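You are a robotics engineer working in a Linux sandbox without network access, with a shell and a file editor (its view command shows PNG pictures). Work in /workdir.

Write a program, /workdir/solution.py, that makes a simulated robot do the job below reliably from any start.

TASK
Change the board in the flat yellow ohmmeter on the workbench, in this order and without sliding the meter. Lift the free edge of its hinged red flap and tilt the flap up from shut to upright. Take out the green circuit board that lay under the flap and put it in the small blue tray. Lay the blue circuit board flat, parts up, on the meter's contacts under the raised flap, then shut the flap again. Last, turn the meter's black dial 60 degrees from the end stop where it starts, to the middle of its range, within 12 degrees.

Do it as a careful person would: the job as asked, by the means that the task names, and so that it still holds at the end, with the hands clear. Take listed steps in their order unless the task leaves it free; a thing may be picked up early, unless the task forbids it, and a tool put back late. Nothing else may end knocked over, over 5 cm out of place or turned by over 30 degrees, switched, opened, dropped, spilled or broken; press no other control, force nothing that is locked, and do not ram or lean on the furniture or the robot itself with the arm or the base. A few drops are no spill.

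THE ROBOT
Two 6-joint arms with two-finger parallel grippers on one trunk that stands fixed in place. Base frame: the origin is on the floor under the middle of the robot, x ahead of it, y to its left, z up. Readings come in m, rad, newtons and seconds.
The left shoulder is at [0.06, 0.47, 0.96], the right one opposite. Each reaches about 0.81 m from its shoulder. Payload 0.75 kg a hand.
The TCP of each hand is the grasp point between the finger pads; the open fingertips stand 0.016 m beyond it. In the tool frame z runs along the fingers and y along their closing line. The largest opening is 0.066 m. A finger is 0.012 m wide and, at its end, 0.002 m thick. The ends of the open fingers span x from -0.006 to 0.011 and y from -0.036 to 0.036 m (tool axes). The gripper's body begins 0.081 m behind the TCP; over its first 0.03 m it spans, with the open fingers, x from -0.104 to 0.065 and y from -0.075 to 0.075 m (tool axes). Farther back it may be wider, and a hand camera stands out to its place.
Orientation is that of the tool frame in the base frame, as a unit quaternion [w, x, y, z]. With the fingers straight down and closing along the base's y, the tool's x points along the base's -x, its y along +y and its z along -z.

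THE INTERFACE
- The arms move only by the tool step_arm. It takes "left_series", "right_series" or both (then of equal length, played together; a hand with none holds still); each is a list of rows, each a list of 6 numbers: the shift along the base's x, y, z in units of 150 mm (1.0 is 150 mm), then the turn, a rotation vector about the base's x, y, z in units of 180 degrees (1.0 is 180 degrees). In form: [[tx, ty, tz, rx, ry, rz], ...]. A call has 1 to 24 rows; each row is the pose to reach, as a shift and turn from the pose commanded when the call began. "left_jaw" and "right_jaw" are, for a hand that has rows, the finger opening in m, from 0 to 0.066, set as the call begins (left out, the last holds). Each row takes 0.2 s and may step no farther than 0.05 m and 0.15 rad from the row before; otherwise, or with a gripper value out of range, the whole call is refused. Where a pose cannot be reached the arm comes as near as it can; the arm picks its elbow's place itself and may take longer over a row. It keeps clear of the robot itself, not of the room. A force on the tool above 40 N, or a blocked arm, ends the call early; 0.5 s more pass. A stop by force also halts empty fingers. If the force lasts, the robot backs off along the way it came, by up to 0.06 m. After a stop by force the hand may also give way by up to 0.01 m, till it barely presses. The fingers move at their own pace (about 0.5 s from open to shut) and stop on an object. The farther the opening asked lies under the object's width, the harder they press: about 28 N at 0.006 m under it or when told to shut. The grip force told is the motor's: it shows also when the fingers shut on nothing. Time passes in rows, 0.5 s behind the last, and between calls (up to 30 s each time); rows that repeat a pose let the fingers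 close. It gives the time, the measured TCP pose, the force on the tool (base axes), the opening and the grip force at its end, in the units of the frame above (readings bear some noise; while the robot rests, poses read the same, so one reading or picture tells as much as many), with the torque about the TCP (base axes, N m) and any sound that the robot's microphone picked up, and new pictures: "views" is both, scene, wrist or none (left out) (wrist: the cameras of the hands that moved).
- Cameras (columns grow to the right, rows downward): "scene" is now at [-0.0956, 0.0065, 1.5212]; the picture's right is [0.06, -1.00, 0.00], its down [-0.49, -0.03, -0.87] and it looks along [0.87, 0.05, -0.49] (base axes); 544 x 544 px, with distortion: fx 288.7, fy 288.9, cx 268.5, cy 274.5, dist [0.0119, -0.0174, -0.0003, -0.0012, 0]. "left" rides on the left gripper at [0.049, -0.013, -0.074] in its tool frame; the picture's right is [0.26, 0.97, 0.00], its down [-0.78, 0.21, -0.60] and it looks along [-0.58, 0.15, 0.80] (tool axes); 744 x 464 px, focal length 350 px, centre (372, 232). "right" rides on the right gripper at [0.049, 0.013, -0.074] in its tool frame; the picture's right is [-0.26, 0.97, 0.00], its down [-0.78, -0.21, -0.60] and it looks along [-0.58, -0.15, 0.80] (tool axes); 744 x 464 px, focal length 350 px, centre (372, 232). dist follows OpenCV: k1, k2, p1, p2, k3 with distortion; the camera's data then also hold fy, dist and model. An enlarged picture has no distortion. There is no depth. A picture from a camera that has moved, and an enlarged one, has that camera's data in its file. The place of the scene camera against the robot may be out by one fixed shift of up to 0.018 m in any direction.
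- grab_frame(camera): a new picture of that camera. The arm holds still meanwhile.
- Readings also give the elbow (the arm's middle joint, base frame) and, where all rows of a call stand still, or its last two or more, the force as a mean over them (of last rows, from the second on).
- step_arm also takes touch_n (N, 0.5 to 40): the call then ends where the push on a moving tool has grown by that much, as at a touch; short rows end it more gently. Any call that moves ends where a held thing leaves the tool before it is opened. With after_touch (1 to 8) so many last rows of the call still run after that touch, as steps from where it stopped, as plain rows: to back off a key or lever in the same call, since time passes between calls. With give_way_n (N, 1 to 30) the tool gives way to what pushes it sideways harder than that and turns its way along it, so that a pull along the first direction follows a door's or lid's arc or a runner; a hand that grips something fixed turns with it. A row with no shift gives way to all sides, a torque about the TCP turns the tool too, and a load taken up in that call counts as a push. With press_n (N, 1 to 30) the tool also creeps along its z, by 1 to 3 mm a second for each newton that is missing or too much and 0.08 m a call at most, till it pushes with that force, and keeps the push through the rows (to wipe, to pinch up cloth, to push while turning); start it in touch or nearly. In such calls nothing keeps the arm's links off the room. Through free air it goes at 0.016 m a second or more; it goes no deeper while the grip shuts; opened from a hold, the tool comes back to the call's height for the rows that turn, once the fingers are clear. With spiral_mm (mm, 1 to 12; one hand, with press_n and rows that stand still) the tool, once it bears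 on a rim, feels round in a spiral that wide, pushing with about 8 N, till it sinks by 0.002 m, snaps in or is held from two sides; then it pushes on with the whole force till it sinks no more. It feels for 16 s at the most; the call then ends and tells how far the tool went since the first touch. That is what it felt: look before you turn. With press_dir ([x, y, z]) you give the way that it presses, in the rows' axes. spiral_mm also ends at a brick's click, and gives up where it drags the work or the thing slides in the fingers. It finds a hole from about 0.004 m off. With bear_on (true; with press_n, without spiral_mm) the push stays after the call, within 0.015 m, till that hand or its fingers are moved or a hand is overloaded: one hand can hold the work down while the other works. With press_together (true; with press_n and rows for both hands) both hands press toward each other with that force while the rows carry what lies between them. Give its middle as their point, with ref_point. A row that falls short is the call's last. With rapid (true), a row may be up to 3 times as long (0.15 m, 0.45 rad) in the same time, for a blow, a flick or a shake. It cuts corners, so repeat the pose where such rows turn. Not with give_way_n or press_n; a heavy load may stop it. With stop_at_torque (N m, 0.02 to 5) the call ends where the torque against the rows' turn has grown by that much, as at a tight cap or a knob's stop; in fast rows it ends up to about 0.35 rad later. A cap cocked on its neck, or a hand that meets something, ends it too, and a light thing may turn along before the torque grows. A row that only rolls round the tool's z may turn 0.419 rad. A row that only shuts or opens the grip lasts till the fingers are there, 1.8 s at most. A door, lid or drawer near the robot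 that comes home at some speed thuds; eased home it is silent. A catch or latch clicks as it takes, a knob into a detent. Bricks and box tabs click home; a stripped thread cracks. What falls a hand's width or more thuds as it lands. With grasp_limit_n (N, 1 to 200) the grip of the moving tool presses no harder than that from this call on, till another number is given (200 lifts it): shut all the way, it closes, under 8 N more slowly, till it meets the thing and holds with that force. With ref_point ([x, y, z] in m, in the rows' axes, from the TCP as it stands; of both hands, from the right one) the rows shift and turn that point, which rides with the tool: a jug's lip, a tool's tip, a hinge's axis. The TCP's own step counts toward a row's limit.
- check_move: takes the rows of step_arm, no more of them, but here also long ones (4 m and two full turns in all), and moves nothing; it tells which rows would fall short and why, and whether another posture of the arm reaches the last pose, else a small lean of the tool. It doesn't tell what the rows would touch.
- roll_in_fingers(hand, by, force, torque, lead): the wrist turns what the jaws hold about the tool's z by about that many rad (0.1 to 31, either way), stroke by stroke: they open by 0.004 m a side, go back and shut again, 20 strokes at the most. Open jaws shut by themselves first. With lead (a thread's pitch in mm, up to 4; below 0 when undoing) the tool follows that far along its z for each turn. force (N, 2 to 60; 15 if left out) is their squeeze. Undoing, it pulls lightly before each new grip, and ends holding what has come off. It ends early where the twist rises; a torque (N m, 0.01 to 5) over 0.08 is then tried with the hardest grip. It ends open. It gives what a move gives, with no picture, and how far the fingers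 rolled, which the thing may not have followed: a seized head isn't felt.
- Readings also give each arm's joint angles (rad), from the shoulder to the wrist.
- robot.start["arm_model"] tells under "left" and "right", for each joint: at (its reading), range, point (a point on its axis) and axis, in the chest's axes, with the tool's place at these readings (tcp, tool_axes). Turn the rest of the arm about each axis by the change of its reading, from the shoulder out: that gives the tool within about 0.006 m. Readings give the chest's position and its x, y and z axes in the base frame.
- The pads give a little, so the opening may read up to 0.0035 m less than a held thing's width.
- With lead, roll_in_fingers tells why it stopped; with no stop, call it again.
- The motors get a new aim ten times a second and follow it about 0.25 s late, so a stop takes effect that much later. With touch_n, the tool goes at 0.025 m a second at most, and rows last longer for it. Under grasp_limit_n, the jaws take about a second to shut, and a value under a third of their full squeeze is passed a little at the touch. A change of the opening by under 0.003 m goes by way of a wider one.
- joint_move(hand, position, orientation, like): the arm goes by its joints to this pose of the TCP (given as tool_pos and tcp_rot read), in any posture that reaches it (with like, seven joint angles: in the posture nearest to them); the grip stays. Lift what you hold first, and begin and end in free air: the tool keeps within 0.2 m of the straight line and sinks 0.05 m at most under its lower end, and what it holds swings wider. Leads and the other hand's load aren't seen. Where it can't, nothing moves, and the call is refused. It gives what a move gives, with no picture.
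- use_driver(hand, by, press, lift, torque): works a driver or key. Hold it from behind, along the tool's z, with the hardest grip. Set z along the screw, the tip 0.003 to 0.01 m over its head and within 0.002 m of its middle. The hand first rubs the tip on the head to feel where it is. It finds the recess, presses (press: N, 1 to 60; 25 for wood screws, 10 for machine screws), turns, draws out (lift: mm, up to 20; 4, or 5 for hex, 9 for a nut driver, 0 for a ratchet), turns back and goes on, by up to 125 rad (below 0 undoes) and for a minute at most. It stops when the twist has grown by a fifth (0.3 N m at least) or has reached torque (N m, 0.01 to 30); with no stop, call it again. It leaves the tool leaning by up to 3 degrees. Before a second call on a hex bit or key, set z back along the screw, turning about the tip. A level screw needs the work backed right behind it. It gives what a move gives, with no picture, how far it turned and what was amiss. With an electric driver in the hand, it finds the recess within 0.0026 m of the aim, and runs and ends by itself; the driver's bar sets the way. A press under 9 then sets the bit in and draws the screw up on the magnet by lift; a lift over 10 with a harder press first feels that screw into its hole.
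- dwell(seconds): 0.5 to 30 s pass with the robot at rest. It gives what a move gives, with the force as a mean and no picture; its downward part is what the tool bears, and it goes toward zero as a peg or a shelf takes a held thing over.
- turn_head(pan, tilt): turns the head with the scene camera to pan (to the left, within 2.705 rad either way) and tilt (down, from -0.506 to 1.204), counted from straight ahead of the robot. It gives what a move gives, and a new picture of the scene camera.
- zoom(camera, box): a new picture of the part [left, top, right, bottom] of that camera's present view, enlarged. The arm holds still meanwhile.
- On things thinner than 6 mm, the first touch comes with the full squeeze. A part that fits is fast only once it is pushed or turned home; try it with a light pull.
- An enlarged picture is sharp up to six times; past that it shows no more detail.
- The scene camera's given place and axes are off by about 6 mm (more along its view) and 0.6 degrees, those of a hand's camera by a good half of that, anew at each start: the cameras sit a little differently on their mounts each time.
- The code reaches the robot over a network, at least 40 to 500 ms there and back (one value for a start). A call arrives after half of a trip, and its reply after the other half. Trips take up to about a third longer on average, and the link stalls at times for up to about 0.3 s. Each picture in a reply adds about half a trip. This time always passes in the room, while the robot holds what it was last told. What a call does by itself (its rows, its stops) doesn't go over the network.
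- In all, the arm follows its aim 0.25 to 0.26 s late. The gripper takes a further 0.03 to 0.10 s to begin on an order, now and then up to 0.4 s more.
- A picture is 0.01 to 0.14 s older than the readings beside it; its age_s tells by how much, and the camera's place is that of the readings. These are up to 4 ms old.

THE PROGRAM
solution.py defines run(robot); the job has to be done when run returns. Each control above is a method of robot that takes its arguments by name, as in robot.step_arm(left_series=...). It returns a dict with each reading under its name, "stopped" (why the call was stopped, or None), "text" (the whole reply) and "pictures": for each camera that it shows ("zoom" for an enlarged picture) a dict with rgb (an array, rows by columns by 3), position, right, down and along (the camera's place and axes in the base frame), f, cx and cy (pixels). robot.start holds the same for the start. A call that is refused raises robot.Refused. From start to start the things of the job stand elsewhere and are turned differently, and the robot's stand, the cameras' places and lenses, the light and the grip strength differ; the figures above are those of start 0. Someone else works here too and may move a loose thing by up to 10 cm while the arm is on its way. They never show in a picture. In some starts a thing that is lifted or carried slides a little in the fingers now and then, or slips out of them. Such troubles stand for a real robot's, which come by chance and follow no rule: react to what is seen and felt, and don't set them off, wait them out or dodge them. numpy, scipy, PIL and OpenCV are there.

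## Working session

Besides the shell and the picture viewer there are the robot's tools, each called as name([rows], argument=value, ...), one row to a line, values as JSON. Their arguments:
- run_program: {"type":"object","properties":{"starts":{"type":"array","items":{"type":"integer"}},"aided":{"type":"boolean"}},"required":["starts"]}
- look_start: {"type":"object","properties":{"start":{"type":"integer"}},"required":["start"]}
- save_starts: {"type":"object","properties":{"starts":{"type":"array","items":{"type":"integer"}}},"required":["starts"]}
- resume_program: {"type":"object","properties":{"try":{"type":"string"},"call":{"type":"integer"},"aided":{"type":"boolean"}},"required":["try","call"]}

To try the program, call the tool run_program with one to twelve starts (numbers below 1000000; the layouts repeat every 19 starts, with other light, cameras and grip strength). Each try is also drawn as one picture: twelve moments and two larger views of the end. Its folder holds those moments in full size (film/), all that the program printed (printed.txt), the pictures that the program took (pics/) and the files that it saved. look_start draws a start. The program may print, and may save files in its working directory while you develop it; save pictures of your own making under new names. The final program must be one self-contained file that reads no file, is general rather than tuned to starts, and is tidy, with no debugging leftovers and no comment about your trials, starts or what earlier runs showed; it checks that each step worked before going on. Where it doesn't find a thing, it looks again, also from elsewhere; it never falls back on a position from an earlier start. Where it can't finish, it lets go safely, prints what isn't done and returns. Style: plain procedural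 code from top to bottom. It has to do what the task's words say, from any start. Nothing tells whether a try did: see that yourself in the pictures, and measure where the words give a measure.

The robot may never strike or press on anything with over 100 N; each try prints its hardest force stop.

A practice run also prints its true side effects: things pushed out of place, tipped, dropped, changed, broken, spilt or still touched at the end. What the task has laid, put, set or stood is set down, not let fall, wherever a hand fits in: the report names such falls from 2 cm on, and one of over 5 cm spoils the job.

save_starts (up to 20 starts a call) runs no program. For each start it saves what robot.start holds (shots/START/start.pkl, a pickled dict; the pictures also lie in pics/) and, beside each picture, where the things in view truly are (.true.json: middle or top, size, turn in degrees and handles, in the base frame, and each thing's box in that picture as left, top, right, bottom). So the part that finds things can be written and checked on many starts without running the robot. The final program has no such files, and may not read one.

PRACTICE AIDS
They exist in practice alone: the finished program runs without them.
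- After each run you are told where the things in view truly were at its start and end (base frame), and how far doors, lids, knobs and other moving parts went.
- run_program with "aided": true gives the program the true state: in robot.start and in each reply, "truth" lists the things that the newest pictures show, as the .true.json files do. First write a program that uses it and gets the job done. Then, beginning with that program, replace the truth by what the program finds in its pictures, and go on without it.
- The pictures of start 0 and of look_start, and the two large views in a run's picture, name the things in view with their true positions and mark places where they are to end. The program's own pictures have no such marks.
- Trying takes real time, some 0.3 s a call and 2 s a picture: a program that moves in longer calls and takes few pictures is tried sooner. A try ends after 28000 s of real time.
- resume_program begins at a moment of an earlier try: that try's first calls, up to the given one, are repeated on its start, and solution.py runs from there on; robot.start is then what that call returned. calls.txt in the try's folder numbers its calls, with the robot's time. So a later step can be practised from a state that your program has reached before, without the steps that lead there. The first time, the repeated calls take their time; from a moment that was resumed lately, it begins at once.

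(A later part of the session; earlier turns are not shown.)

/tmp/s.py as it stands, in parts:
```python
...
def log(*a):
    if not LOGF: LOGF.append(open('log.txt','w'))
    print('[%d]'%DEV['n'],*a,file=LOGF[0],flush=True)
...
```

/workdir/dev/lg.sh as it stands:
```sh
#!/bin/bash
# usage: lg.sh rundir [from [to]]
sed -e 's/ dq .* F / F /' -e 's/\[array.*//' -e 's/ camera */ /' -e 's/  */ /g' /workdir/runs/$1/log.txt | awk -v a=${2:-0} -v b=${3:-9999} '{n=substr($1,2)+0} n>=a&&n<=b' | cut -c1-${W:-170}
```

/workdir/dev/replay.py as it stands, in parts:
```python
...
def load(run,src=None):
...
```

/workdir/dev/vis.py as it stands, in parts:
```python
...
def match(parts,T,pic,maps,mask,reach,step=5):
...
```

run_program(starts=[307,310,311,312,313,314,315,316])

```text
start 307: the program ran to its end; ended at 283 s after 134 calls; force stops 0; side effects: none; picture: runs/042_start307/film.png
truly, at the start (base frame, m): ohmmeter clamp middle [0.6, -0.135, 0.871], turned to -0.0 degrees (shut 0.0, open 100.0); circuit board middle [0.608, -0.135, 0.84], turned 90.0 degrees; parts tray middle [0.624, 0.131, 0.812], turned 136.0 degrees; circuit board middle [0.725, -0.237, 0.806], turned 168.0 degrees; ohmmeter range dial middle [0.586, -0.04, 0.846], turned to -0.0 degrees (shut 0.0, open 120.0); battery middle [0.59, -0.305, 0.807], turned 180.0 degrees; ohmmeter middle [0.608, -0.085, 0.833], turned -90.0 degrees
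truly, at the end (base frame, m): ohmmeter clamp middle [0.6, -0.135, 0.871], turned to -0.0 degrees (shut 0.0, open 100.0); circuit board middle [0.625, 0.128, 0.81], turned 129.0 degrees; parts tray middle [0.624, 0.131, 0.812], turned 136.0 degrees; circuit board middle [0.606, -0.135, 0.84], turned -89.0 degrees; ohmmeter contacts top [0.608, -0.135, 0.834], turned -90.0 degrees; ohmmeter range dial middle [0.586, -0.04, 0.846], turned to 60.9 degrees (shut 0.0, open 120.0)
truly, parts that move: ohmmeter clamp turns from 0 (shut) to 100 (open) degrees: -0 at the start, -0 to 91.9 on the way, -0 at the end; ohmmeter range dial turns from 0 (shut) to 120 (open) degrees: -0 at the start, -0 to 60.9 on the way, 60.9 at the end; pillar drill chuck guard turns from 0 (shut) to 120 (open) degrees: 0 at the start, 0 to 0 on the way, 0 at the end; pillar drill chuck turns from 0 (shut) to 360 (open) degrees: 0 at the start, 0 to 0 on the way, 0 at the end; pillar drill quill slides from 0 (shut) to 60 (open) mm: -0 at the start, -0 to -0 on the way, -0 at the end; disc sander switch turns from 0 (shut) to 50 (open) degrees: -0 at the start, -0 to -0 on the way, -0 at the end; workshop bench second drawer slides from 0 (shut) to 330 (open) mm: 0 at the start, 0 to 0 on the way, 0 at the end; pillar drill feed lever turns from 0 (shut) to 90 (open) degrees: -0 at the start, -0 to -0 on the way, -0 at the end
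The board is changed and the dial is set.
calls 134 cpu 53

start 310: the program ran to its end; ended at 263 s after 117 calls; force stops 0; side effects: none; picture: runs/042_start310/film.png
truly, at the start (base frame, m): ohmmeter clamp middle [0.6, -0.111, 0.871], turned to -0.0 degrees (shut 0.0, open 100.0); circuit board middle [0.608, -0.111, 0.84], turned 90.0 degrees; parts tray middle [0.659, 0.231, 0.812], turned 52.0 degrees; circuit board middle [0.686, -0.233, 0.806], turned -115.0 degrees; ohmmeter range dial middle [0.586, -0.016, 0.846], turned to -0.0 degrees (shut 0.0, open 120.0); ohmmeter middle [0.608, -0.061, 0.833], turned -90.0 degrees
truly, at the end (base frame, m): ohmmeter clamp middle [0.6, -0.111, 0.871], turned to -0.0 degrees (shut 0.0, open 100.0); circuit board middle [0.661, 0.227, 0.81], turned 143.0 degrees; parts tray middle [0.656, 0.227, 0.812], turned 53.0 degrees; circuit board middle [0.605, -0.112, 0.84], turned -90.0 degrees; ohmmeter contacts top [0.608, -0.111, 0.834], turned -90.0 degrees; ohmmeter range dial middle [0.585, -0.016, 0.846], turned to 61.1 degrees (shut 0.0, open 120.0)
truly, parts that move: ohmmeter clamp turns from 0 (shut) to 100 (open) degrees: -0 at the start, -0 to 92.2 on the way, -0 at the end; ohmmeter range dial turns from 0 (shut) to 120 (open) degrees: -0 at the start, -0 to 61.1 on the way, 61.1 at the end; pillar drill chuck guard turns from 0 (shut) to 120 (open) degrees: 0 at the start, 0 to 0 on the way, 0 at the end; pillar drill chuck turns from 0 (shut) to 360 (open) degrees: 0 at the start, 0 to 0 on the way, 0 at the end; pillar drill quill slides from 0 (shut) to 60 (open) mm: -0 at the start, -0 to -0 on the way, -0 at the end; pillar drill feed lever turns from 0 (shut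) to 90 (open) degrees: -0 at the start, -0 to -0 on the way, -0 at the end; pillar drill switch turns from 0 (shut) to 50 (open) degrees: -0 at the start, -0 to -0 on the way, -0 at the end; workshop bench third drawer slides from 0 (shut) to 330 (open) mm: 0 at the start, 0 to 0 on the way, 0 at the end
The board is changed and the dial is set.
calls 117 cpu 43

start 311: the program ran to its end; ended at 341 s after 128 calls; force stops 0; side effects: none; picture: runs/042_start311/film.png
truly, at the start (base frame, m): ohmmeter clamp middle [0.6, -0.045, 0.871], turned to -0.0 degrees (shut 0.0, open 100.0); circuit board middle [0.608, -0.045, 0.84], turned 90.0 degrees; parts tray middle [0.588, 0.208, 0.812], turned 90.0 degrees; circuit board middle [0.579, -0.165, 0.806], turned 3.0 degrees; ohmmeter range dial middle [0.586, 0.05, 0.846], turned to -0.0 degrees (shut 0.0, open 120.0); battery middle [0.59, -0.215, 0.807], turned -180.0 degrees; ohmmeter middle [0.608, 0.005, 0.833], turned -90.0 degrees
truly, at the end (base frame, m): ohmmeter clamp middle [0.6, -0.045, 0.871], turned to -0.0 degrees (shut 0.0, open 100.0); circuit board middle [0.587, 0.211, 0.81], turned 90.0 degrees; parts tray middle [0.588, 0.208, 0.812], turned 90.0 degrees; circuit board middle [0.608, -0.043, 0.84], turned 91.0 degrees; ohmmeter contacts top [0.608, -0.045, 0.834], turned -90.0 degrees; ohmmeter range dial middle [0.587, 0.05, 0.846], turned to 59.1 degrees (shut 0.0, open 120.0); hand brush middle [0.615, -0.68, 0.839], turned 93.0 degrees
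truly, parts that move: ohmmeter clamp turns from 0 (shut) to 100 (open) degrees: -0 at the start, -0 to 92.9 on the way, -0 at the end; ohmmeter range dial turns from 0 (shut) to 120 (open) degrees: -0 at the start, -0 to 59.1 on the way, 59.1 at the end; pillar drill chuck guard turns from 0 (shut) to 120 (open) degrees: 0 at the start, 0 to 0 on the way, 0 at the end; pillar drill chuck turns from 0 (shut) to 360 (open) degrees: 0 at the start, 0 to 0 on the way, 0 at the end; pillar drill quill slides from 0 (shut) to 60 (open) mm: -0 at the start, -0 to -0 on the way, -0 at the end; pillar drill feed lever turns from 0 (shut) to 90 (open) degrees: -0 at the start, -0 to -0 on the way, -0 at the end; disc sander switch turns from 0 (shut) to 50 (open) degrees: -0 at the start, -0 to -0 on the way, -0 at the end; workshop bench third drawer slides from 0 (shut) to 330 (open) mm: 0 at the start, 0 to 0 on the way, 0 at the end
The board is changed and the dial is set.
calls 128 cpu 108

start 312: the program ran to its end; ended at 321 s after 137 calls; force stops 0; side effects: none; picture: runs/042_start312/film.png
truly, at the start (base frame, m): ohmmeter clamp middle [0.637, -0.16, 0.871], turned to -0.0 degrees (shut 0.0, open 100.0); circuit board middle [0.645, -0.16, 0.84], turned 90.0 degrees; parts tray middle [0.614, 0.212, 0.812], turned 24.0 degrees; circuit board middle [0.592, -0.279, 0.806], turned 173.0 degrees; ohmmeter range dial middle [0.623, -0.065, 0.846], turned to -0.0 degrees (shut 0.0, open 120.0); battery middle [0.628, -0.33, 0.807], turned 180.0 degrees; ohmmeter middle [0.645, -0.11, 0.833], turned -90.0 degrees; hand brush middle [0.615, -0.68, 0.839], turned 93.0 degrees
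truly, at the end (base frame, m): ohmmeter clamp middle [0.637, -0.159, 0.871], turned to -0.0 degrees (shut 0.0, open 100.0); circuit board middle [0.614, 0.209, 0.81], turned 115.0 degrees; parts tray middle [0.614, 0.212, 0.812], turned 24.0 degrees; circuit board middle [0.643, -0.159, 0.84], turned 89.0 degrees; ohmmeter range dial middle [0.623, -0.064, 0.846], turned to 60.5 degrees (shut 0.0, open 120.0); hand brush middle [0.615, -0.68, 0.839], turned 93.0 degrees
truly, parts that move: ohmmeter clamp turns from 0 (shut) to 100 (open) degrees: -0 at the start, -0 to 92.1 on the way, -0 at the end; ohmmeter range dial turns from 0 (shut) to 120 (open) degrees: -0 at the start, -0 to 60.5 on the way, 60.5 at the end; pillar drill chuck guard turns from 0 (shut) to 120 (open) degrees: 0 at the start, 0 to 0 on the way, 0 at the end; pillar drill chuck turns from 0 (shut) to 360 (open) degrees: 0 at the start, 0 to 0 on the way, 0 at the end; pillar drill quill slides from 0 (shut) to 60 (open) mm: -0 at the start, -0 to -0 on the way, -0 at the end; pillar drill feed lever turns from 0 (shut) to 90 (open) degrees: -0 at the start, -0 to -0 on the way, -0 at the end; soldering station temperature dial turns from 0 (shut) to 180 (open) degrees: 0 at the start, 0 to 0 on the way, 0 at the end; workshop bench third drawer slides from 0 (shut) to 330 (open) mm: 0 at the start, 0 to 0 on the way, 0 at the end
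The board is changed and the dial is set.
calls 137 cpu 56

start 313: the program ran to its end; ended at 276 s after 125 calls; force stops 0; side effects: none; picture: runs/042_start313/film.png
truly, at the start (base frame, m): ohmmeter clamp middle [0.6, -0.142, 0.871], turned to -0.0 degrees (shut 0.0, open 100.0); circuit board middle [0.608, -0.142, 0.84], turned 90.0 degrees; parts tray middle [0.6, 0.095, 0.812], turned -171.0 degrees; circuit board middle [0.61, -0.243, 0.806], turned 118.0 degrees; ohmmeter range dial middle [0.586, -0.047, 0.846], turned to -0.0 degrees (shut 0.0, open 120.0); ohmmeter middle [0.608, -0.092, 0.833], turned -90.0 degrees; battery middle [0.59, -0.312, 0.807], turned 180.0 degrees
truly, at the end (base frame, m): ohmmeter clamp middle [0.6, -0.142, 0.871], turned to -0.0 degrees (shut 0.0, open 100.0); circuit board middle [0.598, 0.093, 0.81], turned 98.0 degrees; parts tray middle [0.6, 0.095, 0.812], turned -171.0 degrees; circuit board middle [0.606, -0.143, 0.84], turned 90.0 degrees; ohmmeter range dial middle [0.587, -0.047, 0.846], turned to 59.6 degrees (shut 0.0, open 120.0); hand brush middle [0.615, -0.63, 0.839], turned 93.0 degrees
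truly, parts that move: ohmmeter clamp turns from 0 (shut) to 100 (open) degrees: -0 at the start, -0 to 93.6 on the way, -0 at the end; ohmmeter range dial turns from 0 (shut) to 120 (open) degrees: -0 at the start, -0 to 59.6 on the way, 59.6 at the end; pillar drill chuck guard turns from 0 (shut) to 120 (open) degrees: 0 at the start, 0 to 0 on the way, 0 at the end; pillar drill chuck turns from 0 (shut) to 360 (open) degrees: 0 at the start, 0 to 0 on the way, 0 at the end; pillar drill quill slides from 0 (shut) to 60 (open) mm: -0 at the start, -0 to -0 on the way, -0 at the end; pillar drill feed lever turns from 0 (shut) to 90 (open) degrees: -0 at the start, -0 to -0 on the way, -0 at the end; soldering station temperature dial turns from 0 (shut) to 180 (open) degrees: 0 at the start, 0 to 0 on the way, 0 at the end; workshop bench third drawer slides from 0 (shut) to 330 (open) mm: 0 at the start, 0 to 0 on the way, 0 at the end
The board is changed and the dial is set.
calls 125 cpu 46

start 314: the program ran to its end; ended at 282 s after 115 calls; force stops 0; side effects: none; picture: runs/042_start314/film.png
truly, at the start (base frame, m): ohmmeter clamp middle [0.6, -0.105, 0.871], turned to -0.0 degrees (shut 0.0, open 100.0); circuit board middle [0.608, -0.105, 0.84], turned 90.0 degrees; parts tray middle [0.641, 0.141, 0.812], turned -93.0 degrees; circuit board middle [0.664, -0.273, 0.806], turned 104.0 degrees; ohmmeter range dial middle [0.586, -0.01, 0.846], turned to -0.0 degrees (shut 0.0, open 120.0); battery middle [0.59, -0.275, 0.807], turned -180.0 degrees; ohmmeter middle [0.608, -0.055, 0.833], turned -90.0 degrees
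truly, at the end (base frame, m): ohmmeter clamp middle [0.599, -0.104, 0.871], turned to -0.0 degrees (shut 0.0, open 100.0); circuit board middle [0.645, 0.142, 0.81], turned 178.0 degrees; parts tray middle [0.641, 0.139, 0.812], turned -93.0 degrees; circuit board middle [0.606, -0.105, 0.84], turned 89.0 degrees; ohmmeter contacts top [0.607, -0.104, 0.834], turned -90.0 degrees; ohmmeter range dial middle [0.586, -0.009, 0.846], turned to 58.9 degrees (shut 0.0, open 120.0)
truly, parts that move: ohmmeter clamp turns from 0 (shut) to 100 (open) degrees: -0 at the start, -0 to 93 on the way, -0 at the end; ohmmeter range dial turns from 0 (shut) to 120 (open) degrees: -0 at the start, -0 to 58.9 on the way, 58.9 at the end; pillar drill chuck guard turns from 0 (shut) to 120 (open) degrees: 0 at the start, 0 to 0 on the way, 0 at the end; pillar drill chuck turns from 0 (shut) to 360 (open) degrees: 0 at the start, 0 to 0 on the way, 0 at the end; pillar drill quill slides from 0 (shut) to 60 (open) mm: -0 at the start, -0 to -0 on the way, -0 at the end; pillar drill feed lever turns from 0 (shut) to 90 (open) degrees: -0 at the start, -0 to -0 on the way, -0 at the end; pillar drill switch turns from 0 (shut) to 50 (open) degrees: -0 at the start, -0 to -0 on the way, -0 at the end; workshop bench third drawer slides from 0 (shut) to 330 (open) mm: 0 at the start, 0 to 0 on the way, 0 at the end
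The board is changed and the dial is set.
calls 115 cpu 41

start 315: the program ran to its end; ended at 252 s after 107 calls; force stops 0; side effects: none; picture: runs/042_start315/film.png
truly, at the start (base frame, m): ohmmeter clamp middle [0.6, -0.105, 0.871], turned to -0.0 degrees (shut 0.0, open 100.0); circuit board middle [0.608, -0.105, 0.84], turned 90.0 degrees; parts tray middle [0.604, 0.2, 0.812], turned 59.0 degrees; circuit board middle [0.675, -0.249, 0.806], turned 108.0 degrees; ohmmeter range dial middle [0.586, -0.01, 0.846], turned to -0.0 degrees (shut 0.0, open 120.0); hand brush middle [0.615, -0.68, 0.839], turned 93.0 degrees; ohmmeter middle [0.608, -0.055, 0.833], turned -90.0 degrees
truly, at the end (base frame, m): ohmmeter clamp middle [0.6, -0.105, 0.871], turned to -0.0 degrees (shut 0.0, open 100.0); circuit board middle [0.603, 0.198, 0.81], turned 143.0 degrees; parts tray middle [0.604, 0.2, 0.812], turned 59.0 degrees; circuit board middle [0.608, -0.105, 0.84], turned 89.0 degrees; ohmmeter contacts top [0.608, -0.105, 0.834], turned -90.0 degrees; ohmmeter range dial middle [0.587, -0.01, 0.846], turned to 59.8 degrees (shut 0.0, open 120.0); hand brush middle [0.615, -0.68, 0.839], turned 93.0 degrees
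truly, parts that move: ohmmeter clamp turns from 0 (shut) to 100 (open) degrees: -0 at the start, -0 to 93.5 on the way, -0 at the end; ohmmeter range dial turns from 0 (shut) to 120 (open) degrees: -0 at the start, -0 to 59.8 on the way, 59.8 at the end; pillar drill chuck guard turns from 0 (shut) to 120 (open) degrees: 0 at the start, 0 to 0 on the way, 0 at the end; pillar drill chuck turns from 0 (shut) to 360 (open) degrees: 0 at the start, 0 to 0 on the way, 0 at the end; pillar drill quill slides from 0 (shut) to 60 (open) mm: -0 at the start, -0 to -0 on the way, -0 at the end; pillar drill feed lever turns from 0 (shut) to 90 (open) degrees: -0 at the start, -0 to -0 on the way, -0 at the end; soldering station temperature dial turns from 0 (shut) to 180 (open) degrees: 0 at the start, 0 to 0 on the way, 0 at the end; workshop bench third drawer slides from 0 (shut) to 330 (open) mm: 0 at the start, 0 to 0 on the way, 0 at the end
The board is changed and the dial is set.
calls 107 cpu 45

start 316: the program ran to its end; ended at 289 s after 129 calls; force stops 0; side effects: none; picture: runs/042_start316/film.png
truly, at the start (base frame, m): ohmmeter clamp middle [0.627, -0.16, 0.871], turned to -0.0 degrees (shut 0.0, open 100.0); circuit board middle [0.635, -0.16, 0.84], turned 90.0 degrees; parts tray middle [0.612, 0.22, 0.812], turned -177.0 degrees; circuit board middle [0.696, -0.276, 0.806], turned 103.0 degrees; ohmmeter range dial middle [0.613, -0.065, 0.846], turned to -0.0 degrees (shut 0.0, open 120.0); ohmmeter middle [0.635, -0.11, 0.833], turned -90.0 degrees; battery middle [0.617, -0.33, 0.807], turned 180.0 degrees
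truly, at the end (base frame, m): ohmmeter clamp middle [0.626, -0.158, 0.871], turned to -0.0 degrees (shut 0.0, open 100.0); circuit board middle [0.612, 0.217, 0.81], turned 93.0 degrees; parts tray middle [0.612, 0.22, 0.812], turned -177.0 degrees; circuit board middle [0.633, -0.16, 0.84], turned 89.0 degrees; ohmmeter contacts top [0.635, -0.158, 0.834], turned -90.0 degrees; ohmmeter range dial middle [0.613, -0.063, 0.846], turned to 60.4 degrees (shut 0.0, open 120.0); hand brush middle [0.615, -0.68, 0.839], turned 93.0 degrees
truly, parts that move: ohmmeter clamp turns from 0 (shut) to 100 (open) degrees: -0 at the start, -0 to 92.5 on the way, -0 at the end; ohmmeter range dial turns from 0 (shut) to 120 (open) degrees: -0 at the start, -0 to 60.4 on the way, 60.4 at the end; pillar drill chuck guard turns from 0 (shut) to 120 (open) degrees: 0 at the start, 0 to 0 on the way, 0 at the end; pillar drill chuck turns from 0 (shut) to 360 (open) degrees: 0 at the start, 0 to 0 on the way, 0 at the end; pillar drill quill slides from 0 (shut) to 60 (open) mm: -0 at the start, -0 to -0 on the way, -0 at the end; pillar drill feed lever turns from 0 (shut) to 90 (open) degrees: -0 at the start, -0 to -0 on the way, -0 at the end; soldering station temperature dial turns from 0 (shut) to 180 (open) degrees: 0 at the start, 0 to 0 on the way, 0 at the end; workshop bench third drawer slides from 0 (shut) to 330 (open) mm: 0 at the start, 0 to 0 on the way, 0 at the end
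The board is changed and the dial is set.
calls 129 cpu 47
```

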